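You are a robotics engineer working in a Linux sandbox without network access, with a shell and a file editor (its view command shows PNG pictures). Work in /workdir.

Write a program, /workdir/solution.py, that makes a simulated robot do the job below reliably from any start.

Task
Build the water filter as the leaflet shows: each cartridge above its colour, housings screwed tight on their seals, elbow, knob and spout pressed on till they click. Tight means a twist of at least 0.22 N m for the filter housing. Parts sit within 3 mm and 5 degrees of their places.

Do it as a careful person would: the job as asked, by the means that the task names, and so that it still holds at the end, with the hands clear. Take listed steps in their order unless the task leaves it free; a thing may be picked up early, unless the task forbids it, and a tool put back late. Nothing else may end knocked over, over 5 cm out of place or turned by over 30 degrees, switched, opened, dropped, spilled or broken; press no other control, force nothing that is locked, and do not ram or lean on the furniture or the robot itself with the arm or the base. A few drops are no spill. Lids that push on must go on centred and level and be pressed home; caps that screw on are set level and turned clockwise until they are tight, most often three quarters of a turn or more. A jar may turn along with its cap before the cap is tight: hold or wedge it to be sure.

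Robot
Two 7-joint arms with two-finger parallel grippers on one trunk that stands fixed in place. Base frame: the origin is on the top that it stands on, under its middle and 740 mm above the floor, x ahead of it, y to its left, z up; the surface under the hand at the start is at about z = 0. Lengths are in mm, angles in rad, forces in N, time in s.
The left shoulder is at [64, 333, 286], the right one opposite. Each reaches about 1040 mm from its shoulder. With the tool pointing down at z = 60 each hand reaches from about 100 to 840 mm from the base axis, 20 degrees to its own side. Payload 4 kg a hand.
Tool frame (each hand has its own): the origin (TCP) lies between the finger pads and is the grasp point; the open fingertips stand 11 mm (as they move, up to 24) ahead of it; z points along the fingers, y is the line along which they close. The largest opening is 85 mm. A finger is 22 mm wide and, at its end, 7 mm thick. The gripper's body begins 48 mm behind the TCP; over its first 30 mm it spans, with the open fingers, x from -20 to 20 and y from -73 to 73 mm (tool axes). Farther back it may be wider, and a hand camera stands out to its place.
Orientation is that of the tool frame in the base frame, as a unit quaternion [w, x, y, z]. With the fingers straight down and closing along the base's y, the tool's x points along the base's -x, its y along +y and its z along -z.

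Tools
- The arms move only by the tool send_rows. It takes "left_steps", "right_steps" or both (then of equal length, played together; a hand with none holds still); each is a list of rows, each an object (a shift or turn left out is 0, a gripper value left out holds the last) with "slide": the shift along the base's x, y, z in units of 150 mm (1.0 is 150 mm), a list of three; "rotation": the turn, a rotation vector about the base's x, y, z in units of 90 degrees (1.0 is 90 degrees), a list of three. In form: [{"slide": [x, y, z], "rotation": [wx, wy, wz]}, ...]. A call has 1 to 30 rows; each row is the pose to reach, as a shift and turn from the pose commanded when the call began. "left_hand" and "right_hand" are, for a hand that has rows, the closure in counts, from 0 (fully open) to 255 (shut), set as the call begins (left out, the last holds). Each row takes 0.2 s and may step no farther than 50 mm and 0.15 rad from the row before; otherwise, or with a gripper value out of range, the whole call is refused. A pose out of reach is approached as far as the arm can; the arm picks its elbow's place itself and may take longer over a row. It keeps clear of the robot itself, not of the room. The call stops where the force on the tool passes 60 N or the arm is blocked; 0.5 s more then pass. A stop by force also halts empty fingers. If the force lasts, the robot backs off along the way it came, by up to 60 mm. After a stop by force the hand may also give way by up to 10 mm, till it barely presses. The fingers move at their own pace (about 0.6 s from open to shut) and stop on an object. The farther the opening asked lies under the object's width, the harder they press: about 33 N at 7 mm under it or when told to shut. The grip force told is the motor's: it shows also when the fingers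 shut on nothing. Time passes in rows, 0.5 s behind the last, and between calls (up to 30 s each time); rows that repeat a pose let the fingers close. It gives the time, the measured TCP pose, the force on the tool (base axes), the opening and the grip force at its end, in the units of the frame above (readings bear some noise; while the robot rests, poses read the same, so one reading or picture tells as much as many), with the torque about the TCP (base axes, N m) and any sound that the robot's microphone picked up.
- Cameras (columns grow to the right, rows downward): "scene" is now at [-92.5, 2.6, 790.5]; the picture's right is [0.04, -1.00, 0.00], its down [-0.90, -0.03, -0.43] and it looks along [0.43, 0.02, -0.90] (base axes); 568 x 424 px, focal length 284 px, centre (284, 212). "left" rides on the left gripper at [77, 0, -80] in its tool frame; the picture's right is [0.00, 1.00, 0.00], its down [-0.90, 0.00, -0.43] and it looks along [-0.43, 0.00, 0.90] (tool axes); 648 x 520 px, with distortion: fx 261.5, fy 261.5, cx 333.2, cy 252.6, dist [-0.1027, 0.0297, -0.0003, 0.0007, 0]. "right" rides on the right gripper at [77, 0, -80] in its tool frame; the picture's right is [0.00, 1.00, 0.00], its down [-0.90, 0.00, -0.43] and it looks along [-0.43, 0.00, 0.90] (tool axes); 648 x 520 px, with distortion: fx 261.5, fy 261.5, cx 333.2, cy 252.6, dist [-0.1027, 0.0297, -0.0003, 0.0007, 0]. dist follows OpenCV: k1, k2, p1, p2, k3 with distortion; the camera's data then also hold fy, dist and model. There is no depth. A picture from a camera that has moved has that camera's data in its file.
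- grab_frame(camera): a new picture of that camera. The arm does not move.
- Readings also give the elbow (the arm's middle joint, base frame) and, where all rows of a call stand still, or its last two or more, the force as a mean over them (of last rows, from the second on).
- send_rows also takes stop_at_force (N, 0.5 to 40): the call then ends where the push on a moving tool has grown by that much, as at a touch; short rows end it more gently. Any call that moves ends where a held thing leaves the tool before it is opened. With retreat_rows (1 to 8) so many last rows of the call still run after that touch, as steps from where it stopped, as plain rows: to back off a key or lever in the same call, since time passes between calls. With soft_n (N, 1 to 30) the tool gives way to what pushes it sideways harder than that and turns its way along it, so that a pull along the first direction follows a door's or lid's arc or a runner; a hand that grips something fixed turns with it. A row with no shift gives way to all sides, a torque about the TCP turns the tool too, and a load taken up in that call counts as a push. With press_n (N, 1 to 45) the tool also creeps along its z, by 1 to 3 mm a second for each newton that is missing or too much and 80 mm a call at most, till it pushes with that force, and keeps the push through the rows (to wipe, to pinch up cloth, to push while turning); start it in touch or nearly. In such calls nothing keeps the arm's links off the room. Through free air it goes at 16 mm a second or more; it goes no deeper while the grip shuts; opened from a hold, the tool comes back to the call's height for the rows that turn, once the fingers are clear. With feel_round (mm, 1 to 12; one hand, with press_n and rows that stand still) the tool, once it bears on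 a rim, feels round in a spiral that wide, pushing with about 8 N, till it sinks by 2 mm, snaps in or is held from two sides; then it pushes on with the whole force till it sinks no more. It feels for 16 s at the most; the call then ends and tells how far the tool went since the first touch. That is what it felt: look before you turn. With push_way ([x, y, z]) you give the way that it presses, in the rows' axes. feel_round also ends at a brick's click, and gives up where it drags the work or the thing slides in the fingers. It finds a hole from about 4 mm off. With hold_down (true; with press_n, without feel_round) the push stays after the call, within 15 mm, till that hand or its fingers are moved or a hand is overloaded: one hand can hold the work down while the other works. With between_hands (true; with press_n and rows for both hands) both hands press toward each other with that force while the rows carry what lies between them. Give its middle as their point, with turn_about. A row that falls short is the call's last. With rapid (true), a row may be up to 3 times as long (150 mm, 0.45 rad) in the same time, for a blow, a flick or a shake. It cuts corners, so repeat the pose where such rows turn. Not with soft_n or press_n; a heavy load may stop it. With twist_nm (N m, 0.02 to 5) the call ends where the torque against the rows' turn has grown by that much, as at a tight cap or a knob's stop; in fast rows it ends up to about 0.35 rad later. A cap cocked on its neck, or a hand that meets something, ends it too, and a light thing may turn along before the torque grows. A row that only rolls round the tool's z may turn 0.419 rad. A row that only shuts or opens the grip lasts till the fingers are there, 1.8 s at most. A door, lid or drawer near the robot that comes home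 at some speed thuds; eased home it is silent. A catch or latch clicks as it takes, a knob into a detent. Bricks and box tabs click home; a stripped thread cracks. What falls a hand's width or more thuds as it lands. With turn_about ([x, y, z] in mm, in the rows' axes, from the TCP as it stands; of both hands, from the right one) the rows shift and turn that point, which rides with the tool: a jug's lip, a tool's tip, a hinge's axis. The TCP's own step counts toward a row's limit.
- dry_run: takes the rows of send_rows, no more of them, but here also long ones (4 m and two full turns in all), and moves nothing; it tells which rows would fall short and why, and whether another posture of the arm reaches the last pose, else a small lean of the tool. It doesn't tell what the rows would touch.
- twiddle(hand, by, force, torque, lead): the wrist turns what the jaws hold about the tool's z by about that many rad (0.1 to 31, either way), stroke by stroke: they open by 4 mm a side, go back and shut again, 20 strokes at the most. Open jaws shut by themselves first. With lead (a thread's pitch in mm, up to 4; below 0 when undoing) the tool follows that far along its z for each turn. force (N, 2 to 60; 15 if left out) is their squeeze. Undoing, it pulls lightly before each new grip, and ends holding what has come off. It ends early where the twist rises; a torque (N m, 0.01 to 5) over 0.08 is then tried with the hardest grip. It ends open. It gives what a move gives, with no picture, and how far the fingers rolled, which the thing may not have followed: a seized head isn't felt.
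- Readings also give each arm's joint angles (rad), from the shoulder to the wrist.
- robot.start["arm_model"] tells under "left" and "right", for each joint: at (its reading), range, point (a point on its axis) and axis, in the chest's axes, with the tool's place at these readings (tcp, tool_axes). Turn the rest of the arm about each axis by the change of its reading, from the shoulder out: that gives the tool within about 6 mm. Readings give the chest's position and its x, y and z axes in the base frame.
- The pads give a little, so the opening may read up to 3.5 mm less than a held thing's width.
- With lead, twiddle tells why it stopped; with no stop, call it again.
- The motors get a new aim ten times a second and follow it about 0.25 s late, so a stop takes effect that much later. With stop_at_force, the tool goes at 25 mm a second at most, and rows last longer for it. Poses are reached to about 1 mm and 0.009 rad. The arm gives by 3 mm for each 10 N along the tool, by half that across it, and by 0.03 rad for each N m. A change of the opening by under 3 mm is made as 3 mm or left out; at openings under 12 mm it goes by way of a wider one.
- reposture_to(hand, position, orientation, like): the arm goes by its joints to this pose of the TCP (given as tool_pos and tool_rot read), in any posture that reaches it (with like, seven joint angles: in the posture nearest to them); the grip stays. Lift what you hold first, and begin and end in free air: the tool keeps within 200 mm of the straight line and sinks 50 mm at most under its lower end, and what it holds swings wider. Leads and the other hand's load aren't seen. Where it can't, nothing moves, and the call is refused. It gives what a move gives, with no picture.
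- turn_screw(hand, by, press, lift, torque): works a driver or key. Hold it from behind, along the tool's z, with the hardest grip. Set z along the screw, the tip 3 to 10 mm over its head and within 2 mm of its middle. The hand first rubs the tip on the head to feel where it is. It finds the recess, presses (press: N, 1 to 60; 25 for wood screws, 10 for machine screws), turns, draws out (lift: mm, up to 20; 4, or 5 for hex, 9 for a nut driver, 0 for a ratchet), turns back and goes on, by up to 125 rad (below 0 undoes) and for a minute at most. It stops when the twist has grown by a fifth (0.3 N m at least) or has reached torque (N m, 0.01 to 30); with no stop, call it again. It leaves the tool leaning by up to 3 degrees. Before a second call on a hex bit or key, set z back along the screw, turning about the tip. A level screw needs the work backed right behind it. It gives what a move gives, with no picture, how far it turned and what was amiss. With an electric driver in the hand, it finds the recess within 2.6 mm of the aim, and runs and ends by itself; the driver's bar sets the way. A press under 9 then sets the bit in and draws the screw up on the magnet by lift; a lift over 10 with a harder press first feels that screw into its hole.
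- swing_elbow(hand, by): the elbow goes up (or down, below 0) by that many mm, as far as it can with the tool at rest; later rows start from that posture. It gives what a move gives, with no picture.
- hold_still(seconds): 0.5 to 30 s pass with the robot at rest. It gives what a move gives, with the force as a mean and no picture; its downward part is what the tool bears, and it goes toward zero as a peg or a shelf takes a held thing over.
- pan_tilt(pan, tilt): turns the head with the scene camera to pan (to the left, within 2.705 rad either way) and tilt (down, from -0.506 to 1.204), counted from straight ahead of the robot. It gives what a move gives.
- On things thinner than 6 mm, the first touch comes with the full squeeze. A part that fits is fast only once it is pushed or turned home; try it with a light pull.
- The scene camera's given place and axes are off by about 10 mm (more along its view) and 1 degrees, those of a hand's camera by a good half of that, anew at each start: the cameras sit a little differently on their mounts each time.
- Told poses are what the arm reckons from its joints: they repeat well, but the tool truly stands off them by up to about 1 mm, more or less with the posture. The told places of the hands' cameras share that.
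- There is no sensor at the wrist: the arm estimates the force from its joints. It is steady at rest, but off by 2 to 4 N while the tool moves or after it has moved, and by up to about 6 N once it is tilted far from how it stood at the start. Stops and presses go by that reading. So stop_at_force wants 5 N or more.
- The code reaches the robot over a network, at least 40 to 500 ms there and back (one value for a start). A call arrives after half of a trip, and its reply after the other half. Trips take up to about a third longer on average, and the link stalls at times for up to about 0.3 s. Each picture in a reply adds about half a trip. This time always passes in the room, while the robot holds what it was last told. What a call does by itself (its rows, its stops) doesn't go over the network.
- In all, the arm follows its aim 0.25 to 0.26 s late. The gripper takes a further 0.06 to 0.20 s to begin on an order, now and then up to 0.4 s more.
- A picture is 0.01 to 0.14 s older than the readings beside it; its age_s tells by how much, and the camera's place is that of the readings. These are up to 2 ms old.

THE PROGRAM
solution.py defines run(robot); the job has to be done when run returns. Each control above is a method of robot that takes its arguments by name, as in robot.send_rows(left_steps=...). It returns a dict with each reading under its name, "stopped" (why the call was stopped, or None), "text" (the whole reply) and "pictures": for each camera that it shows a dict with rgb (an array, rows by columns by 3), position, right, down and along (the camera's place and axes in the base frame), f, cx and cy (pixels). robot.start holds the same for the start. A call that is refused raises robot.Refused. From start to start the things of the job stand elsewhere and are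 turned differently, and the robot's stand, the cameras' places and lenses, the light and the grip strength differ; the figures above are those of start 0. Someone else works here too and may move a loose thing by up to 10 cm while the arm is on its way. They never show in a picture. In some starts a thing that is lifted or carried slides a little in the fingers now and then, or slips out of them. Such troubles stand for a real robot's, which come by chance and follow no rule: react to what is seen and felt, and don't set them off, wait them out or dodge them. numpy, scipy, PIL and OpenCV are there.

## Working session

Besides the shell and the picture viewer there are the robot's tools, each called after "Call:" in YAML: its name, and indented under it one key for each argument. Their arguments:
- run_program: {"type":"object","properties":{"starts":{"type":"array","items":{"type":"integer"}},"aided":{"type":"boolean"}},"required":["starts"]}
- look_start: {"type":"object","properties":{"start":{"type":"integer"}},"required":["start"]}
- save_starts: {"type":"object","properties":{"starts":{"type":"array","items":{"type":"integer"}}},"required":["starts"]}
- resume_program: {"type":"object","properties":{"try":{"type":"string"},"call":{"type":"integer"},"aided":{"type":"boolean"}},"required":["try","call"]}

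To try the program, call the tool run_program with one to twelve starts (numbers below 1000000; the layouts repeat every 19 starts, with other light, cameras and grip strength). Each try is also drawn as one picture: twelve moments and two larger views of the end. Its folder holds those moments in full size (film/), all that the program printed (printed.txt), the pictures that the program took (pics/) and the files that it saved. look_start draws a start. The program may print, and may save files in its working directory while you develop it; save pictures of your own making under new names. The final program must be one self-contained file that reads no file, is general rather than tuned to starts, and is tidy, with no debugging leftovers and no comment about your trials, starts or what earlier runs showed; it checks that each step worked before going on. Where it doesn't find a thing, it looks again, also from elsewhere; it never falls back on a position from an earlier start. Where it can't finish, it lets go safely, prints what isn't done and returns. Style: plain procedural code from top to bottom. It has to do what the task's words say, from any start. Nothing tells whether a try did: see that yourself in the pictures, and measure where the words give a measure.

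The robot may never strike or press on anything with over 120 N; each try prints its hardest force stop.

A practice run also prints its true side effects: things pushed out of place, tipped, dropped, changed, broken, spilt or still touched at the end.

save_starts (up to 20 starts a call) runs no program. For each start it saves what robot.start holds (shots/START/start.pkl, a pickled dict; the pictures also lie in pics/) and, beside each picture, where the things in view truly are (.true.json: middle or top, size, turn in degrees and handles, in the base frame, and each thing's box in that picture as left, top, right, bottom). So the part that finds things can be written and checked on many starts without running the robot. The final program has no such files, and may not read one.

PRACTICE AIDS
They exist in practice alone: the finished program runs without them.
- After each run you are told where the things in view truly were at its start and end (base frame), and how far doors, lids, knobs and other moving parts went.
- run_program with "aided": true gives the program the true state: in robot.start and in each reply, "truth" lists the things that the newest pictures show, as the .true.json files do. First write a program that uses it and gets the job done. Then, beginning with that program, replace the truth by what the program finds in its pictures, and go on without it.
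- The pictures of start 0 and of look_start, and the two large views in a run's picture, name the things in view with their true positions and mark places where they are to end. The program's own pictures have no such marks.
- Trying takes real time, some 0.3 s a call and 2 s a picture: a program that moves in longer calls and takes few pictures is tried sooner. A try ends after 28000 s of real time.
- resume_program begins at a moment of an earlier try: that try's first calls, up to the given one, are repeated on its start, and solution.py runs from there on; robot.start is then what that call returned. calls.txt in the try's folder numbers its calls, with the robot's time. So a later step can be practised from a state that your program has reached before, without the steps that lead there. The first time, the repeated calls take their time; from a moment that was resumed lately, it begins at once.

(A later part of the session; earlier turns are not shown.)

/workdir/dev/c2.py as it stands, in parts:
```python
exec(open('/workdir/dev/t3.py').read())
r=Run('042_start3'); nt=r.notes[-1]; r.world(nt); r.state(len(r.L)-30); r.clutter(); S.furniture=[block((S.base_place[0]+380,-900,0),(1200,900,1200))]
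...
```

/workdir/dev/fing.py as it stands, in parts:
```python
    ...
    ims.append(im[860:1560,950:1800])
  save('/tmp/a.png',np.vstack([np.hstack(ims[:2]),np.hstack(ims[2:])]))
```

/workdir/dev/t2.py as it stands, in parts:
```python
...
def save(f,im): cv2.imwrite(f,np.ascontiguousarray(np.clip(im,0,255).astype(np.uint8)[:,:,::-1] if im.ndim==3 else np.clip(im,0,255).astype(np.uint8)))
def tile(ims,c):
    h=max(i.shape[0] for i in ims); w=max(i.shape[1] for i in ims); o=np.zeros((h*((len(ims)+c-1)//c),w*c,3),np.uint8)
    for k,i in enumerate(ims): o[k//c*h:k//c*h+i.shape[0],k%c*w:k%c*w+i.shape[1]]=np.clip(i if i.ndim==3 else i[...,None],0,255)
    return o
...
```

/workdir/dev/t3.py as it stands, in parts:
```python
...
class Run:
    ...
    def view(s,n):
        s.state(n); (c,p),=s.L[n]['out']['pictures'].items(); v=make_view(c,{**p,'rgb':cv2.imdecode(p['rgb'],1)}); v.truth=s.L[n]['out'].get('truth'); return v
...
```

```bash
cd /workdir/dev; cat src/40_plan.py; cat t3.py t2.py dbg.py x2.py
```

```text
# ---------------------------------------------------------------- choosing grips

RISE = {"seal": 35, "cartridge": 40, "housing": 105, "knob": 35, "elbow": 35, "spout": 35}  # start of the way down
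STEEPEST = {"seal": 0, "cartridge": 55, "housing": 0, "knob": 45, "elbow": 45, "spout": 75}  # tilt of the last grip
# Ways to take a part: the frame of the pinch, the width there, how far the pinch lies behind the fingertips, how far
# a slanting hand is set aside, the fingers' tilts from the frame's z, the hand's turns round that axis, and a cost.
ALL_ROUND, FINELY, ACROSS, ASKEW = range(0, 360, 30), range(0, 360, 15), (90, 270), (75, 90, 105, 255, 270, 285)
TAKES = {
    "seal": [(shift(0, 22.5, 2.5) @ turn("x", -lean), 5, bite, 0, (0,), ALL_ROUND, cost)
             for lean, bite, cost in ((0, 2.2, 0), (20, 3, 0), (30, 3.2, 0))],
    "cartridge": [(shift(z=68), 33, 14, 0, (0, 20), ALL_ROUND, 0), (shift(z=60), 33, 12, 0, (40, 55, 70, 90), FINELY, 0),
                  (shift(z=40), 33, 12, 0, (90, 110, 130), FINELY, 1)],
    "housing": [(shift(z=76), 49, 13, 0, (0,), ALL_ROUND, 0), (shift(z=62), 49, 13, 0, (35, 45, 60, 75), FINELY, 0),
                (shift(z=48), 49, 13, 0, (90, 105, 120, 135), FINELY, 0)],
    "knob": [(shift(z=14), 26, 8, 0, (0, 20), ALL_ROUND, 0), (shift(z=13), 26, 7, 3, (32, 45, 60), ALL_ROUND, 0.5),
             (shift(z=12), 26, 8, 3, (90, 115, 135), ALL_ROUND, 1)],
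    "elbow": [(shift(8.75, 0, 32.5), 34.5, 12, 0, (0, 15), ACROSS, 0), (shift(z=30), 17, 10, 0, (0,), (0, 180), 0.5),
              (shift(8.75, 0, 32.5), 34.5, 8, 8.5, (30, 45, 65, 90, 115, 135), ACROSS, 0.3),
              (shift(z=20.6) @ turn("y", 90), 41.3, 8, 6, (50, 70, 90, 110, 130), ACROSS, 1.5)],
    "spout": [(shift(z=28), 22, 9, 5.5, (45, 60, 75, 90, 105, 120, 135), ASKEW, 0),
              (shift(z=30), 22, 8, 0, (50, 70), (0, 30, 60, 120, 150, 210, 240, 300, 330), 1),
              *[(shift(x, 0, z), 7, 7, 4, (70, 90, 110), ASKEW, 8 + x / 20) for x, z in ((0, 58), (0, 85), (51.6, 95))]],
}


def back(tools, distance):
    return tools @ shift(z=-distance)


def lowest(tools, balls):
    return (place(tools, balls[:, :3])[..., 2] - balls[:, 3]).min(-1)


@cache
def grips_of(kind):
    """For each way to take a part, its grips. Those of one family differ only by a turn round the part's axis."""
    lists = []
    for frame, width, bite, aside, tilts, turns, cost in TAKES[kind]:
        grips, bulk = [], hand_balls(width + 9)
        bulk = bulk[bulk[:, 2] < -15]
        for tilt, flip, a in product(tilts, (0, 180), turns):
            pinch = turn("z", a) @ frame if kind in ROUND else frame @ turn("z", a)
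            tool = pinch @ turn("y", 180 - tilt) @ shift(aside * np.cos(np.radians(tilt)), 0, bite - tip_reach(width)) @ turn("z", flip)
            centres = np.array([place(back(tool, distance), bulk[:, :3]) for distance in (0, 15, 30)])
            gap = min((depth_field(piece, np.eye(4), centres) - bulk[:, 3]).min() for piece in SHAPES[kind])
            if gap > 1 and (tilt or not flip or kind == "seal"):
                grips.append(SimpleNamespace(tool=tool, width=width, bite=bite, tilt=tilt, cost=cost + tilt / 45,
                                             family=(len(lists), tilt, flip, a * (kind not in ROUND))))
        lists.append(grips)
    return lists


def grip_gap(hand, thing, tools, width, opening, floor=1):
    """The least gap round the hand as it comes to these poses, or leaves them, with that opening."""
    if thing.kind == "seal":  # the fingertips may touch what it lies on
        tools = shift(z=3) @ tools
    wide = hand_balls(opening)
    gap = np.where((lowest(tools, np.vstack([wide, finger_balls(width)])) > floor) & (tools[:, 2, 2] < 0.1), FAR, -1.0)
    for distance in (0, 20, 45):
        alive = np.flatnonzero(gap > 0)
        if len(alive):
            centres = place(back(tools[alive], distance), wide[:, :3])
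            gap[alive] = np.minimum.reduce([gap[alive], room_gap(centres, wide[:, 3], thing, table=False),
                                            trunk_gap(centres, wide[:, 3], BESIDE[hand])])
    return gap


def picks_of(thing, pose, steepest=180, lean=0.55):
    """The ways, cheapest first, in which a hand can take a part that rests at this pose."""
    picks = {}
    for grips, hand in product(grips_of(thing.kind), HANDS):
        grips = [grip for grip in grips if grip.tilt <= steepest and (pose[2] @ grip.tool[:, 2]) < 0.1
                 and abs(pose[2] @ grip.tool[:, 1]) < (lean if abs(pose[2, 2]) < 0.995 or thing.kind == "seal" else 0.2)]
        if not grips:
            continue
        tools, width = pose @ np.array([grip.tool for grip in grips]), grips[0].width
        floor = lowest(tools, np.vstack([finger_balls(width + 15), finger_balls(width)]))
        shy = np.clip((1.3 - floor) / np.maximum(-tools[:, 2, 2], 0.1), 0, max(grips[0].bite - 4, 0))  # of the table
        tools[:, :3, 3] -= shy[:, None] * tools[:, :3, 2]
        costs, openings = np.full(len(grips), np.inf), np.zeros(len(grips))
        for spare, extra in ((13, 0),) if thing.kind == "seal" else ((24, 0), (15, 0.5), (9, 1.5)):
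            gap = grip_gap(hand, thing, tools, width, width + spare)
            cost = np.where(gap > 1.5, extra + 0.3 * np.maximum(10 - gap, 0), np.inf)
            openings[cost < costs] = width + spare
            costs = np.minimum(costs, cost)
        costs += [grip.cost for grip in grips] + 4 * np.abs(tools[:, 2, 1]) + 0.1 * shy
        clear = np.flatnonzero(np.isfinite(costs))
        for cost, index, joints in rank_ways(hand, [[back(t, 50), t, shift(z=50) @ t] for t in tools[clear]], costs[clear]):
            k = clear[index]
            picks.setdefault((hand, grips[k].family), SimpleNamespace(
                hand=hand, grip=grips[k], hold=back(grips[k].tool, shy[k]), opening=openings[k], joints=joints, cost=cost))
    return sorted(picks.values(), key=lambda pick: pick.cost)


def hooked(target, in_hand, tilt, beyond):
    """The tool's pose that holds a seal over a neck with its far side tilted down and set out beyond the neck,
    and with the inner fingertip just above the rim."""
    hold = inverse(in_hand)
    pinch = turn("z", heading(hold[:3, 3])) @ shift(24)
    tool = target @ pinch @ shift(-beyond) @ turn("y", -tilt) @ inverse(pinch) @ hold
    tip = np.array([(x, y * np.sign(in_hand[1, 3]), tip_reach(7)) for x in (-11, 11) for y in (3.6, 10.6)])
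    return shift(z=target[2, 3] - place(tool, tip)[:, 2].min()) @ tool


def choose_put(hand, thing, in_hand, width, targets, costs):
    """The best of these target poses for a part that the hand holds in this way."""
    tools = np.array(targets) @ inverse(in_hand)
    ends = np.array([hooked(target, in_hand, 7, 0) for target in targets]) if thing.kind == "seal" else tools
    gap = grip_gap(hand, thing, ends, width, width + 9, -1)
    clear = np.flatnonzero(gap > 1.5)
    ways = [[shift(z=RISE[thing.kind]) @ t, end, back(end, 50)] for t, end in zip(tools[clear], ends[clear])]
    for cost, index, joints in rank_ways(hand, ways, (costs + 0.3 * np.maximum(10 - gap, 0))[clear]):
        return SimpleNamespace(target=targets[clear[index]], joints=joints, cost=cost)
    return None


def choose_move(thing, picks, targets, costs):
    """The cheapest way for one hand to take a part with one of these picks to one of the targets."""
    best = None
    for pick in picks:
        if best and pick.cost + min(costs) + 1 > best.cost:
            break
        put = choose_put(pick.hand, thing, inverse(pick.hold), pick.grip.width, targets, costs)
        if put and (not best or pick.cost + put.cost < best.cost):
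            best = SimpleNamespace(pick=pick, targets=targets, costs=costs, cost=pick.cost + put.cost, last=False)
    return best


def turned_round(pose, step=30):
    return [pose @ turn("z", a) for a in range(0, 360, step)]


def free_spots(thing, count=3):
    """Places on the table, apart from each other, with room all round and in easy reach."""
    x, y = (v.ravel() for v in np.meshgrid(np.arange(130, 520, 15.0), S.base.pose[1, 3] + np.arange(-400, 360, 15.0)))
    room = np.full(len(x), np.inf)
    for z in (5, 40, 110):
        centres = np.c_[x, y, np.full(len(x), z)][:, None]
        gaps = [np.minimum(room_gap(centres, r, thing, table=False), trunk_gap(centres, r + 40)) for r in (0, FAR)]
        room = np.minimum(room, np.where(gaps[0] < FAR, gaps[0], FAR + gaps[1]))
    reach = np.array([np.hypot(x - 60, y - side) for side in (330, -330)])
    score = (room - 0.15 * np.maximum(reach - 620, 0).sum(0) - 0.2 * np.maximum(330 - reach, 0).sum(0)
             - 0.02 * np.linalg.norm(np.c_[x, y] - S.base.pose[:2, 3], axis=1))
    score[room < 45] = -np.inf
    spots = []
    while len(spots) < count and np.isfinite(score.max()):
        best = np.argmax(score)
        spots.append(shift(x[best], y[best]))
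        score[np.hypot(x - x[best], y - y[best]) < 110] = -np.inf
    return spots


def rests(thing, pose):
    """Where a part can be left between two grips: upright places, then ones where it lies on the same side as at
    this pose. Each is a list of like poses."""
    spots = free_spots(thing)
    if thing.kind == "seal":
        return [turned_round(shift(z=7) @ spot) for spot in spots], []
    if thing.kind in ROUND:
        upright = [turned_round(spot) for spot in spots]
    else:
        taken = [other.pose[:3, 3] for other in S.things if other.pose is not None and other is not thing]
        stands = [S.board.pose @ shift(0, y, STAND_TOP - STEM_LENGTH) for y in STANDS]
        upright = [[turned] for stand in stands for turned in turned_round(stand, 45)
                   if all(np.linalg.norm(stand[:3, 3] - point) > 15 for point in taken)]
    flat = [turned @ lying(thing.kind, 1 if pose[2, 1] * lying(thing.kind)[2, 1] > -0.5 else -1)
            for spot in spots for turned in turned_round(spot, 45)]
    return upright, [turned_round(rest, 180 if thing.kind in ROUND else 360) for rest in flat]


def resting_places(thing, pose):
    """All poses at which a part may be left for a while, and their costs."""
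    upright, flat = rests(thing, pose)
    groups = (upright, 0 if thing.kind in ROUND else 8), (flat, 4)
    places = [(rest, cost) for group, cost in groups for poses in group for rest in poses]
    return [rest for rest, _ in places], np.array([cost for _, cost in places], float)


def plan_clearing(thing):
    """A move that takes a part from where it is to a free place, or None."""
    targets, costs = resting_places(thing, thing.pose)
    return choose_move(thing, picks_of(thing, thing.pose), targets, costs) if targets else None


def gets_walled_in(thing):
    """Whether a part lies so near the base that it could not be gripped once the housings stand."""
    if (np.abs(place(inverse(S.base.pose), middle_of(thing.kind, thing.pose)[None])[0, :2]) > (160, 210)).any():
        return False
    furniture = S.furniture
    S.furniture = furniture + [turned([(27.2, DECK), (27.2, 131)], S.base.pose @ shift(y=y)) for y in NECKS]
    picks, S.furniture = picks_of(thing, thing.pose), furniture
    return len(picks) < 2


def plan_next_move(thing, goals):
    """The first move on the cheapest way to one of the goals, by way of up to three resting places; or None."""
    picks = picks_of(thing, thing.pose)
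    targets, costs, steepest = goals, np.zeros(len(goals)), STEEPEST[thing.kind]
    best = choose_move(thing, [pick for pick in picks if pick.grip.tilt <= steepest], targets, costs)
    if best:
        best.last = True
    upright, flat = rests(thing, thing.pose)
    for level, places in enumerate((upright + flat * (thing.kind == "spout"), flat, upright + flat), 1):
        if not picks or best and best.cost < picks[0].cost + 8 * level:
            break
        onward = []
        for poses in sorted(places, key=lambda poses: S.dice.random())[:24]:
            move = len(onward) < 6 and choose_move(thing, picks_of(thing, poses[0], steepest, 0.2)[:8], targets, costs)
            if move:
                onward.append((poses, move.cost + 5))
        if onward:
            targets = [pose for poses, _ in onward for pose in poses]
            costs, steepest = np.array([cost for poses, cost in onward for _ in poses]), 90
            move = choose_move(thing, picks, targets, costs)
            best = move if move and (not best or move.cost < best.cost) else best
    return best


# viewer for runs made with dev/dbg.py
exec(open('/workdir/dev/t2.py').read())
import re,os
def note(*a): pass
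def note_call(*a): pass
class Run:
    def __init__(s,name):
        s.dir=glob.glob(f'/workdir/runs/{name}')[0]; s.L=pickle.load(open(s.dir+'/log.pkl','rb')); r=R(); r.start=s.L[0]['out']
        if 'arm_model' not in r.start: r.start['arm_model']=pickle.load(open('/workdir/shots/0/start.pkl','rb'))['arm_model']
        begin(r); S.wall=500; S.furniture=[]
        if os.path.exists(s.dir+'/notes.pkl'):
            d=pickle.load(open(s.dir+'/notes.pkl','rb')); s.notes=d['notes']; S.mounts=d['mounts']; S.wall=d['wall']; S.base_place=d['base_place']; s.heights=d['heights']
        else:
            l=[l for l in open(s.dir+'/dbg.txt') if ' mounts ' in l][0]; S.mounts=eval(l[l.index('{'):l.index('}')+1],{'array':np.array})
        s.pics=[i for i,l in enumerate(s.L) if l['name']=='grab_frame']
        for i in s.pics[:16]: s.view(i)
    def state(s,n):
        for l in s.L[:n+1]:
            if l['out']: S.read.update({k:v for k,v in l['out'].items() if k!='pictures'})
    def view(s,n):
        s.state(n); (c,p),=s.L[n]['out']['pictures'].items(); v=make_view(c,{**p,'rgb':cv2.imdecode(p['rgb'],1)}); v.truth=s.L[n]['out'].get('truth'); return v
    def world(s,nt):
        S.things=[Thing(kind=k,name=n,pose=p,paints=THINGS[i][2]) for i,(k,n,p) in enumerate(nt['world'])]; S.base,S.board=S.things[:2]; S.held=dict.fromkeys(HANDS)
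        for h,(k,n,ih,w) in nt['held'].items():
            t=[t for t in S.things if t.name==n and t.pose is None][0]; t.in_hand=ih; t.width=w; S.held[h]=t
    def clutter(s):
        cell=6.; field=ndimage.distance_transform_edt((np.arange(75)+.5)*cell>s.heights[...,None],cell)-cell/2
        S.clutter=SimpleNamespace(origin=np.r_[EVERYWHERE[0],cell/2],cell=cell,field=field.astype(np.float32))
    def show(s,pic,pat='',scale=2,pad=30,crop=True):
        nts=[nt for nt in s.notes if nt['pic']==pic and re.search(pat,nt['text']+' '+nt['name']) and nt['pose'] is not None]
        if nts: s.world(nts[-1])
        v=s.view(pic); T=[]
        for nt in nts:
            c=[t for t in S.things if t.name==nt['name']]; t=min(c,key=lambda t:-1 if t.pose is None else np.linalg.norm(t.pose[:3,3]-nt['pose'][:3,3])); T.append((t,nt['pose']))
        im=cv2.resize(v.rgb,None,fx=scale,fy=scale,interpolation=cv2.INTER_CUBIC); al=[]
        for t,p in T:
            e=edges_of(v,t,p,2)
            if e:
                al.append(e.spots)
                for u,o,w in zip(e.spots,e.offsets,e.weights): cv2.circle(im,tuple(int(round(x)) for x in (u+.5)*scale-.5),1,(255,0,0) if w>.5 and abs(o)<1.2 else (255,255,0),-1)
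        if crop and al:
            al=np.vstack(al); a=np.maximum((al.min(0)-pad)*scale,0).astype(int); b=((al.max(0)+pad)*scale).astype(int); im=im[a[1]:b[1],a[0]:b[0]]
        return im
exec(open('/workdir/dev/t1.py').read())
SURV=['023_start0','023_start3']+[f'024_start{s}' for s in (1,2,4,9,10,12,14,17)]
def vload(run):
    """views of a logged run; S.true = things by truth"""
    L=pickle.load(open(f'/workdir/runs/{run}/log.pkl','rb')); r=R(); r.start=L[0]['out']; boot(r)
    S.tints={c:[] for c in ('scene',*HANDS)}; S.mounts={c:np.zeros(6) for c in ('scene',*HANDS)}
    V=[]; tr={}
    for l in L:
        o=l['out']
        if not o: continue
        if l['name']!='grab_frame': S.read.update({k:v for k,v in o.items() if k!='pictures'})
        for t in o.get('truth') or []:
            if not any(u['name']==t['name'] and np.linalg.norm(np.subtract(u['centre'],t['centre']))<4 for u in tr.values()): tr[len(tr)]=t
        for c,p in (o.get('pictures') or {}).items(): V.append(make_view(c,p)); V[-1].truth=o.get('truth')
    S.raw=list(tr.values()); S.true=truth_things(S.raw)
    return V
def save(f,im): cv2.imwrite(f,np.ascontiguousarray(np.clip(im,0,255).astype(np.uint8)[:,:,::-1] if im.ndim==3 else np.clip(im,0,255).astype(np.uint8)))
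def tile(ims,c):
    h=max(i.shape[0] for i in ims); w=max(i.shape[1] for i in ims); o=np.zeros((h*((len(ims)+c-1)//c),w*c,3),np.uint8)
    for k,i in enumerate(ims): o[k//c*h:k//c*h+i.shape[0],k%c*w:k%c*w+i.shape[1]]=np.clip(i if i.ndim==3 else i[...,None],0,255)
    return o
def overlay(v,things,scale=3,reach=2,crop=True,pad=20):
    im=cv2.resize(v.rgb,None,fx=scale,fy=scale,interpolation=cv2.INTER_CUBIC); al=[]
    for t in things:
        e=edges_of(v,t,t.pose,reach)
        if e:
            al.append(e.spots)
            for u,n,o,w in zip(e.spots,e.normals,e.offsets,e.weights):
                cv2.circle(im,tuple(int(round(x)) for x in (u+.5)*scale-.5),1,(255,0,0) if w>.5 and abs(o)<1.2 else (255,255,0),-1)
    if crop and al:
        al=np.vstack(al); a=np.maximum((al.min(0)-pad)*scale,0).astype(int); b=((al.max(0)+pad)*scale).astype(int); im=im[a[1]:b[1],a[0]:b[0]]
    return im
def tget(k): return [t for t in S.true if t.kind==k]
def cload(run):
    """views with calibrated mounts and fitted poses"""
    V=vload(run); M=pickle.load(open('/workdir/dev/sf2.pkl','rb'))[2]; P=pickle.load(open('/workdir/dev/sf3.pkl','rb'))[1][run]
    S.mounts=M[run]; S.mounts.setdefault('scene',np.zeros(6))
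    for t in S.true:
        c=[p for n,p in P if n==t.name and np.linalg.norm(p[:3,3]-t.pose[:3,3])<20]
        if c: t.pose=c[0]
    S.things=S.true; S.base=tget('base')[0]; S.board=tget('board')[0]
    return V
PNT={'filter base':('white',),'seal board':('orange',),'housing seal':('black',),'sediment cartridge':('white',),'carbon cartridge':('black',),'mineral cartridge':('orange',),'filter housing':('blue','pale blue'),'valve knob':('red',),'inlet elbow':('blue',),'swivel spout':('grey',)}
def perr(kind,a,b):
    d=np.linalg.norm(middle_of(kind,a)-middle_of(kind,b)); ang=angle_between(a[:3,2],b[:3,2])
    if kind in('elbow','spout','base','board'): ang=max(ang,angle_between(a[:3,0],b[:3,0]))
    return d,ang

# ---- dev instrumentation (never in the final build)
import pickle, time
np.set_printoptions(precision=2,suppress=True,linewidth=200)
DBG=SimpleNamespace(f=None,truth={},log=[],t0=time.time(),n=0,pic=0,notes=[])
TRUE_NAME={'housing':'filter housing','seal':'housing seal','white cartridge':'sediment cartridge','black cartridge':'carbon cartridge','orange cartridge':'mineral cartridge','knob':'valve knob','elbow':'inlet elbow','spout':'swivel spout'}
def note(text,thing=None,pose=None,share=0):
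    if DBG.f is None: DBG.f=open('dbg.txt','w')
    s=f"{DBG.n:4d} p{DBG.pic:03d} {S.read.get('clock',0):6.1f} {text}"
    if thing is not None:
        DBG.notes.append(dict(n=DBG.n,pic=DBG.pic,text=text,name=thing.name,kind=thing.kind,pose=pose,share=share,world=[(t.kind,t.name,t.pose) for t in S.things],held={h:(t.kind,t.name,t.in_hand,t.width) for h,t in S.held.items() if t}))
        s+=f' {thing.name}'
        if pose is not None:
            m=(pose@shift(*{'elbow':(8.75,0,21),'spout':(22.5,0,65),'base':(0,0,25),'board':(0,0,12),'housing':(0,0,46),'cartridge':(0,0,40),'knob':(0,0,11.5),'seal':(0,0,2.5)}[thing.kind]))[:3,3]
            s+=f" {share:.2f} at {m[0]:.1f},{m[1]:.1f},{m[2]:.1f} tilt {angle_between(pose[:3,2],UP):.1f} yaw {heading(pose[:3,0]):.1f}"
            c=DBG.truth.get(TRUE_NAME.get(thing.name,thing.name))
            if c:
                t=min(c,key=lambda t:np.linalg.norm(m-t['centre'])); d=m-t['centre']
                s+=f" | err {d[0]:.1f},{d[1]:.1f},{d[2]:.1f} true tilt {t['tilt']} yaw {t['yaw']}"
    DBG.f.write(s+'\n'); DBG.f.flush()
def note_call(name,a,r):
    h=a.get('hand') or ('left' if 'left_steps' in a else 'right')
    opts={k:v for k,v in a.items() if k in('press_n','feel_round','stop_at_force','by','left_hand','right_hand')}
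    if r.get('stopped') or r.get('heard') or 'press_n' in a or name=='twiddle' or a.get(h+'_hand')==255:
        note(f"  {name} {h} {opts} p {r[h+'_tool_pos']} F {r[h+'_contact_force']} w {r[h+'_grip_width']} {r.get('heard') or ''} {str(r.get('stopped') or '')[:110]} {r.get('fingers rolled','')}")
class Rec:
    def __init__(s,robot):
        s._r=robot; s.start=robot.start; s.Refused=robot.Refused; DBG.log.append(dict(name='start',args={},out=robot.start)); s.see(robot.start,True)
    def see(s,r,keep):
        new={}
        for t in r.get('truth') or []: new.setdefault(t['name'],[]).append(t)
        for k,v in new.items(): DBG.truth[k]=v+[u for u in DBG.truth.get(k,[]) if len(v)<3 and k in('filter housing','housing seal') and all(np.linalg.norm(np.subtract(u['centre'],w['centre']))>5 for w in v)][:3-len(v)]
    def __getattr__(s,n):
        f=getattr(s._r,n)
        def g(**k):
            DBG.n+=1
            try: r=f(**k)
            except s.Refused as e:
                DBG.log.append(dict(name=n,args=k,out=None,err=str(e))); note('  REFUSED '+str(e)[:150]); raise
            if n=='grab_frame': DBG.pic=DBG.n; s.see(r,False)
            o=dict(r)
            if o.get('pictures'): o['pictures']={c:{**p,'rgb':cv2.imencode('.png',p['rgb'])[1]} for c,p in o['pictures'].items()}
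            DBG.log.append(dict(name=n,args=k,out=o)); return r
        return g
_run=run
def run(robot):
    try: _run(Rec(robot))
    finally:
        pickle.dump(DBG.log,open('log.pkl','wb')); pickle.dump(dict(notes=DBG.notes,mounts=S.mounts,wall=getattr(S,'wall',0),heights=getattr(S,'dev_heights',None),base_place=getattr(S,'base_place',None)),open('notes.pkl','wb')); print('real',round(time.time()-DBG.t0),'cpu',round(time.process_time()))
_steps=steps_of_job; _install=install; _picks=picks_of; VAR=SimpleNamespace(k=0)
def steps_of_job(c): return _steps(c)[:3]
def read_bars(): return ['white','black','orange']
def install(n,p):
    VAR.k+=1; return _install(n,p)
def picks_of(thing,pose,*a):
    P=_picks(thing,pose,*a); want=(VAR.k+int(S.robot.start['left_tool_pos'][0]))%3
    for p in P: p.cost+=8*(p.grip.family[0]!=want)
    return sorted(P,key=lambda p:p.cost)
```

```bash
cd /workdir/runs; grep -h -E "flat|VAR|seated|SETBACK" 047_start9/dbg.txt | cut -c1-220; echo; grep -h -E "flat|VAR|seated|SETBACK" 047_start15/dbg.txt | cut -c1-220;  echo; grep -h -E "flat|VAR|seated|SETBACK" 047_start3/dbg.txt | cut -c1-220; grep -h "flat" 047_start*/dbg.txt | cut -c1-140
```

```text
 167 p165  286.7 VAR lean 0 near 54.0 tilt 8.8
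 174 p174  299.0 flat [17 13] [-0.55 -0.47 -0.32] [0.4  0.48 0.49] seal 0.00 at 366.5,145.1,36.5 tilt 0.0 yaw 29.9 | err 1.5,0.1,-7.5 true tilt 15 yaw -70.0
 175 p175  299.0 seated seal 0.38 at 365.9,146.0,36.2 tilt 0.3 yaw 30.1 | err 0.9,1.0,-7.8 true tilt 15 yaw -70.0
 196 p194  328.0 VAR lean 20 near 52.4 tilt 6.6
 203 p203  340.2 flat [17 16] [-1.03 -0.87 -0.8 ] [0.33 0.52 0.53] seal 0.00 at 366.8,60.0,36.5 tilt 0.0 yaw 29.9 | err 1.8,-1.0,-6.5 true tilt 11 yaw -59.0
 204 p204  340.2 seated seal 0.52 at 367.1,59.6,37.0 tilt 0.4 yaw 30.0 | err 2.1,-1.4,-6.0 true tilt 11 yaw -59.0
 226 p224  371.5 VAR lean 30 near 51.6 tilt 5.6
 233 p233  385.0 flat [17 17] [-0.73 -0.69 -0.61] [0.35 0.41 0.46] seal 0.00 at 366.4,-24.5,36.5 tilt 0.0 yaw 30.1 | err 1.4,-0.5,-7.5 true tilt 13 yaw -64.0
 234 p234  385.0 seated seal 0.51 at 366.7,-24.6,36.5 tilt 0.2 yaw 29.5 | err 1.7,-0.6,-7.5 true tilt 13 yaw -64.0

 167 p165  299.3 VAR lean 0 near 55.0 tilt 10.0
 174 p174  311.3 flat [17 17] [-1.52 -1.11 -0.83] [0.46 0.5  0.52] seal 0.00 at 364.7,145.1,36.5 tilt 0.0 yaw 30.1 | err -1.3,-0.9,-0.5 true tilt 0 yaw -67.0
 175 p175  311.3 seated seal 0.99 at 365.7,145.5,36.3 tilt 0.1 yaw 31.1 | err -0.3,-0.5,-0.7 true tilt 0 yaw -67.0
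 197 p195  343.2 VAR lean 20 near 53.2 tilt 7.6
 204 p204  356.4 flat [17 17] [-1.35 -1.25 -0.9 ] [0.45 0.46 0.47] seal 0.00 at 364.9,60.5,36.5 tilt 0.0 yaw 29.9 | err -0.1,0.5,-0.5 true tilt 0 yaw -59.0
 205 p205  356.4 seated seal 1.00 at 365.4,60.1,36.8 tilt 0.0 yaw 30.6 | err 0.4,0.1,-0.2 true tilt 0 yaw -59.0
 224 p222  384.9 VAR lean 30 near 53.2 tilt 7.7
 231 p231  397.9 flat [17 17] [-0.65 -0.6  -0.55] [-0.5   0.33  0.35] seal 0.00 at 365.2,-23.1,36.5 tilt 0.0 yaw 30.1 | err 0.2,0.9,-9.5 true tilt 18 yaw -55.0
 232 p232  397.9 seated seal 0.66 at 365.4,-24.4,37.4 tilt 0.3 yaw 29.2 | err 0.4,-0.4,-8.6 true tilt 18 yaw -55.0

 123 p121  218.7 VAR lean 20 near 53.3 tilt 7.8
 130 p130  231.4 flat [17 17] [-1.4  -1.31 -0.9 ] [0.49 0.5  0.52] seal 0.00 at 365.1,445.3,36.5 tilt 0.0 yaw -0.1 | err 0.1,0.3,-0.5 true tilt 0 yaw -88.0
 131 p131  231.4 seated seal 1.00 at 365.0,444.9,37.0 tilt 0.1 yaw 0.8 | err 0.0,-0.1,0.0 true tilt 0 yaw -88.0
 151 p149  260.2 VAR lean 20 near 53.2 tilt 7.6
 158 p158  273.0 flat [17 17] [-1.37 -1.11 -0.87] [0.46 0.47 0.47] seal 0.00 at 363.1,362.4,36.5 tilt 0.0 yaw 30.1 | err 0.1,0.4,-0.5 true tilt 0 yaw -73.0
 159 p159  273.0 seated seal 1.00 at 363.6,362.5,36.6 tilt 0.3 yaw 31.0 | err 0.6,0.5,-0.4 true tilt 0 yaw -73.0
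 167 p166  287.6 SETBACK the hand met something on its way to the seal
 209 p206  361.9 SETBACK the seal was not gripped as meant
 274 p272  469.1 VAR lean 30 near 52.1 tilt 6.2
 281 p281  482.1 flat [17 15] [-0.44 -0.31 -0.21] [0.12 0.14 0.24] seal 0.00 at 363.2,276.4,36.5 tilt 0.0 yaw 30.0 | err 0.2,-0.6,-8.5 true tilt 18 yaw -68.0
 290 p290  497.8 flat [17 17] [-0.73  0.02  0.18] [-0.93 -0.03  0.07] seal 0.00 at 363.5,276.2,36.5 tilt 0.0 yaw 30.0 | err 0.5,-0.8,-7.5 true tilt 17 yaw -68.0
 299 p299  514.9 flat [17 17] [0.03 0.15 0.17] [-0.03  0.14  0.33] seal 0.00 at 363.4,276.5,36.5 tilt 0.0 yaw 30.0 | err 0.4,-0.5,-7.5 true tilt 17 yaw -68.0
 308 p308  532.1 flat [17 17] [-1.66 -1.51 -1.02] [0.26 0.31 0.33] seal 0.00 at 363.5,276.2,36.5 tilt 0.0 yaw 30.1 | err 0.5,-0.8,-0.5 true tilt 0 yaw -67.0
 309 p309  532.1 seated seal 0.96 at 364.2,276.3,36.1 tilt 0.3 yaw 30.1 | err 1.2,-0.7,-0.9 true tilt 0 yaw -67.0
 155 p155  278.4 flat [17 13] [-1.19 -0.9  -0.86] [0.51 0.53 0.54] seal 0.00 at 314.3,295.2,36.5 tilt 0.0 yaw 0.0 | err -0.7,-0.8,-0.5 true 
 191 p191  336.8 flat [17 13] [-1.44 -1.33 -1.04] [0.43 0.44 0.44] seal 0.00 at 315.3,210.6,36.5 tilt 0.0 yaw 29.9 | err 0.3,-0.4,-0.5 true 
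 221 p221  383.6 flat [17 17] [-1.3  -1.23 -0.96] [0.37 0.37 0.38] seal 0.00 at 315.6,125.5,36.5 tilt 0.0 yaw 59.9 | err 0.6,-0.5,-0.5 true 
 166 p166  292.2 flat [17 17] [-1.38 -1.32 -1.23] [0.49 0.51 0.52] seal 0.00 at 365.0,195.7,36.5 tilt 0.0 yaw 30.0 | err -1.0,-0.3,-0.5 true
 209 p209  356.9 flat [17 13] [-1.52 -1.15 -0.96] [0.4  0.43 0.44] seal 0.00 at 364.8,110.5,36.5 tilt 0.0 yaw 0.1 | err -0.2,1.5,-0.5 true t
 239 p239  401.4 flat [17 17] [-1.27 -1.04 -0.84] [0.4  0.42 0.45] seal 0.00 at 364.3,25.3,36.5 tilt 0.0 yaw 0.1 | err 0.3,0.3,-0.5 true til
 126 p126  217.2 flat [17 17] [-1.49 -1.35 -1.12] [0.42 0.45 0.48] seal 0.00 at 364.7,345.5,36.5 tilt 0.0 yaw 30.0 | err -1.3,0.5,-0.5 true 
 164 p164  274.5 flat [17 14] [-1.18 -1.05 -0.99] [-0.12 -0.01  0.3 ] seal 0.00 at 365.6,260.1,36.5 tilt 0.0 yaw 30.1 | err 0.6,1.1,-0.5 tru
 194 p194  317.6 flat [17 17] [-0.94 -0.86 -0.76] [0.59 0.61 0.64] seal 0.00 at 364.4,175.0,36.5 tilt 0.0 yaw -29.9 | err 0.4,0.0,-0.5 true 
 164 p164  267.0 flat [17 17] [-1.32 -1.17 -0.95] [0.56 0.59 0.62] seal 0.00 at 315.7,195.1,36.5 tilt 0.0 yaw 30.0 | err 0.7,-0.9,-0.5 true 
 252 p252  387.1 flat [17 13] [-1.05 -0.95 -0.86] [0.46 0.48 0.49] seal 0.00 at 315.6,24.6,36.5 tilt 0.0 yaw 0.0 | err 0.6,-1.4,-0.5 true ti
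 174 p174  311.3 flat [17 17] [-1.52 -1.11 -0.83] [0.46 0.5  0.52] seal 0.00 at 364.7,145.1,36.5 tilt 0.0 yaw 30.1 | err -1.3,-0.9,-0.5 true
 204 p204  356.4 flat [17 17] [-1.35 -1.25 -0.9 ] [0.45 0.46 0.47] seal 0.00 at 364.9,60.5,36.5 tilt 0.0 yaw 29.9 | err -0.1,0.5,-0.5 true t
 231 p231  397.9 flat [17 17] [-0.65 -0.6  -0.55] [-0.5   0.33  0.35] seal 0.00 at 365.2,-23.1,36.5 tilt 0.0 yaw 30.1 | err 0.2,0.9,-9.5 tru
 130 p130  231.4 flat [17 17] [-1.4  -1.31 -0.9 ] [0.49 0.5  0.52] seal 0.00 at 365.1,445.3,36.5 tilt 0.0 yaw -0.1 | err 0.1,0.3,-0.5 true t
 158 p158  273.0 flat [17 17] [-1.37 -1.11 -0.87] [0.46 0.47 0.47] seal 0.00 at 363.1,362.4,36.5 tilt 0.0 yaw 30.1 | err 0.1,0.4,-0.5 true t
 281 p281  482.1 flat [17 15] [-0.44 -0.31 -0.21] [0.12 0.14 0.24] seal 0.00 at 363.2,276.4,36.5 tilt 0.0 yaw 30.0 | err 0.2,-0.6,-8.5 true 
 290 p290  497.8 flat [17 17] [-0.73  0.02  0.18] [-0.93 -0.03  0.07] seal 0.00 at 363.5,276.2,36.5 tilt 0.0 yaw 30.0 | err 0.5,-0.8,-7.5 tr
 299 p299  514.9 flat [17 17] [0.03 0.15 0.17] [-0.03  0.14  0.33] seal 0.00 at 363.4,276.5,36.5 tilt 0.0 yaw 30.0 | err 0.4,-0.5,-7.5 true 
 308 p308  532.1 flat [17 17] [-1.66 -1.51 -1.02] [0.26 0.31 0.33] seal 0.00 at 363.5,276.2,36.5 tilt 0.0 yaw 30.1 | err 0.5,-0.8,-0.5 true 
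 176 p176  311.9 flat [17 17] [-1.66 -1.31 -0.7 ] [0.47 0.5  0.51] seal 0.00 at 365.6,145.1,36.5 tilt 0.0 yaw 30.1 | err -0.4,0.1,-0.5 true 
 204 p204  353.1 flat [17 17] [-1.59 -1.24 -0.82] [0.38 0.41 0.43] seal 0.00 at 365.1,60.0,36.5 tilt 0.0 yaw 30.0 | err 0.1,-1.0,-0.5 true t
 236 p236  401.8 flat [17 17] [-1.4  -1.1  -0.79] [0.26 0.27 0.27] seal 0.00 at 365.5,-24.7,36.5 tilt 0.0 yaw 30.0 | err 0.5,-0.7,-0.5 true 
 174 p174  299.0 flat [17 13] [-0.55 -0.47 -0.32] [0.4  0.48 0.49] seal 0.00 at 366.5,145.1,36.5 tilt 0.0 yaw 29.9 | err 1.5,0.1,-7.5 true t
 203 p203  340.2 flat [17 16] [-1.03 -0.87 -0.8 ] [0.33 0.52 0.53] seal 0.00 at 366.8,60.0,36.5 tilt 0.0 yaw 29.9 | err 1.8,-1.0,-6.5 true t
 233 p233  385.0 flat [17 17] [-0.73 -0.69 -0.61] [0.35 0.41 0.46] seal 0.00 at 366.4,-24.5,36.5 tilt 0.0 yaw 30.1 | err 1.4,-0.5,-7.5 true 
```

```bash
cd /workdir/runs; grep -h "seated seal" 047_start*/dbg.txt 046_start*/dbg.txt 045_start*/dbg.txt 042_start*/dbg.txt | awk '{print $6, $(NF-2)}' | sort | tr '\n' ';'; cd ../dev; cat > /tmp/v1.py <<'E'
exec(open('/workdir/dev/t3.py').read())
ims=[]
for r,ps in (('047_start9',(163,165,175,204,234)),('047_start15',(175,222,232)),('047_start3',(272,281,290,309))):
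    R_=Run(r)
    for p in ps:
        if p not in R_.pics: continue
        v=R_.view(p); im=v.rgb[150:470,173:493]; ims.append(cv2.resize(im,None,fx=1.4,fy=1.4,interpolation=cv2.INTER_CUBIC))
        cv2.putText(ims[-1],f'{r[9:]} {p}',(5,20),0,.7,(255,255,0),2)
save('/tmp/a.png',tile(ims,4))
E
python /tmp/v1.py
```

```text
0.38 15;0.49 15;0.51 13;0.52 11;0.63 15;0.66 18;0.77 0;0.85 0;0.87 0;0.93 0;0.94 0;0.96 0;0.96 0;0.96 0;0.96 0;0.96 0;0.96 0;0.96 0;0.97 0;0.97 0;0.97 0;0.97 0;0.97 0;0.97 0;0.97 0;0.97 0;0.97 0;0.97 0;0.97 0;0.98 0;0.98 0;0.98 0;0.98 0;0.98 0;0.98 0;0.98 0;0.98 0;0.98 0;0.99 0;0.99 0;0.99 0;0.99 0;0.99 0;0.99 0;0.99 0;0.99 0;1.00 0;1.00 0;1.00 0;1.00 0;1.00 0;1.00 0;1.00 0;1.00 0;1.00 0;1.00 0;1.00 0;
```

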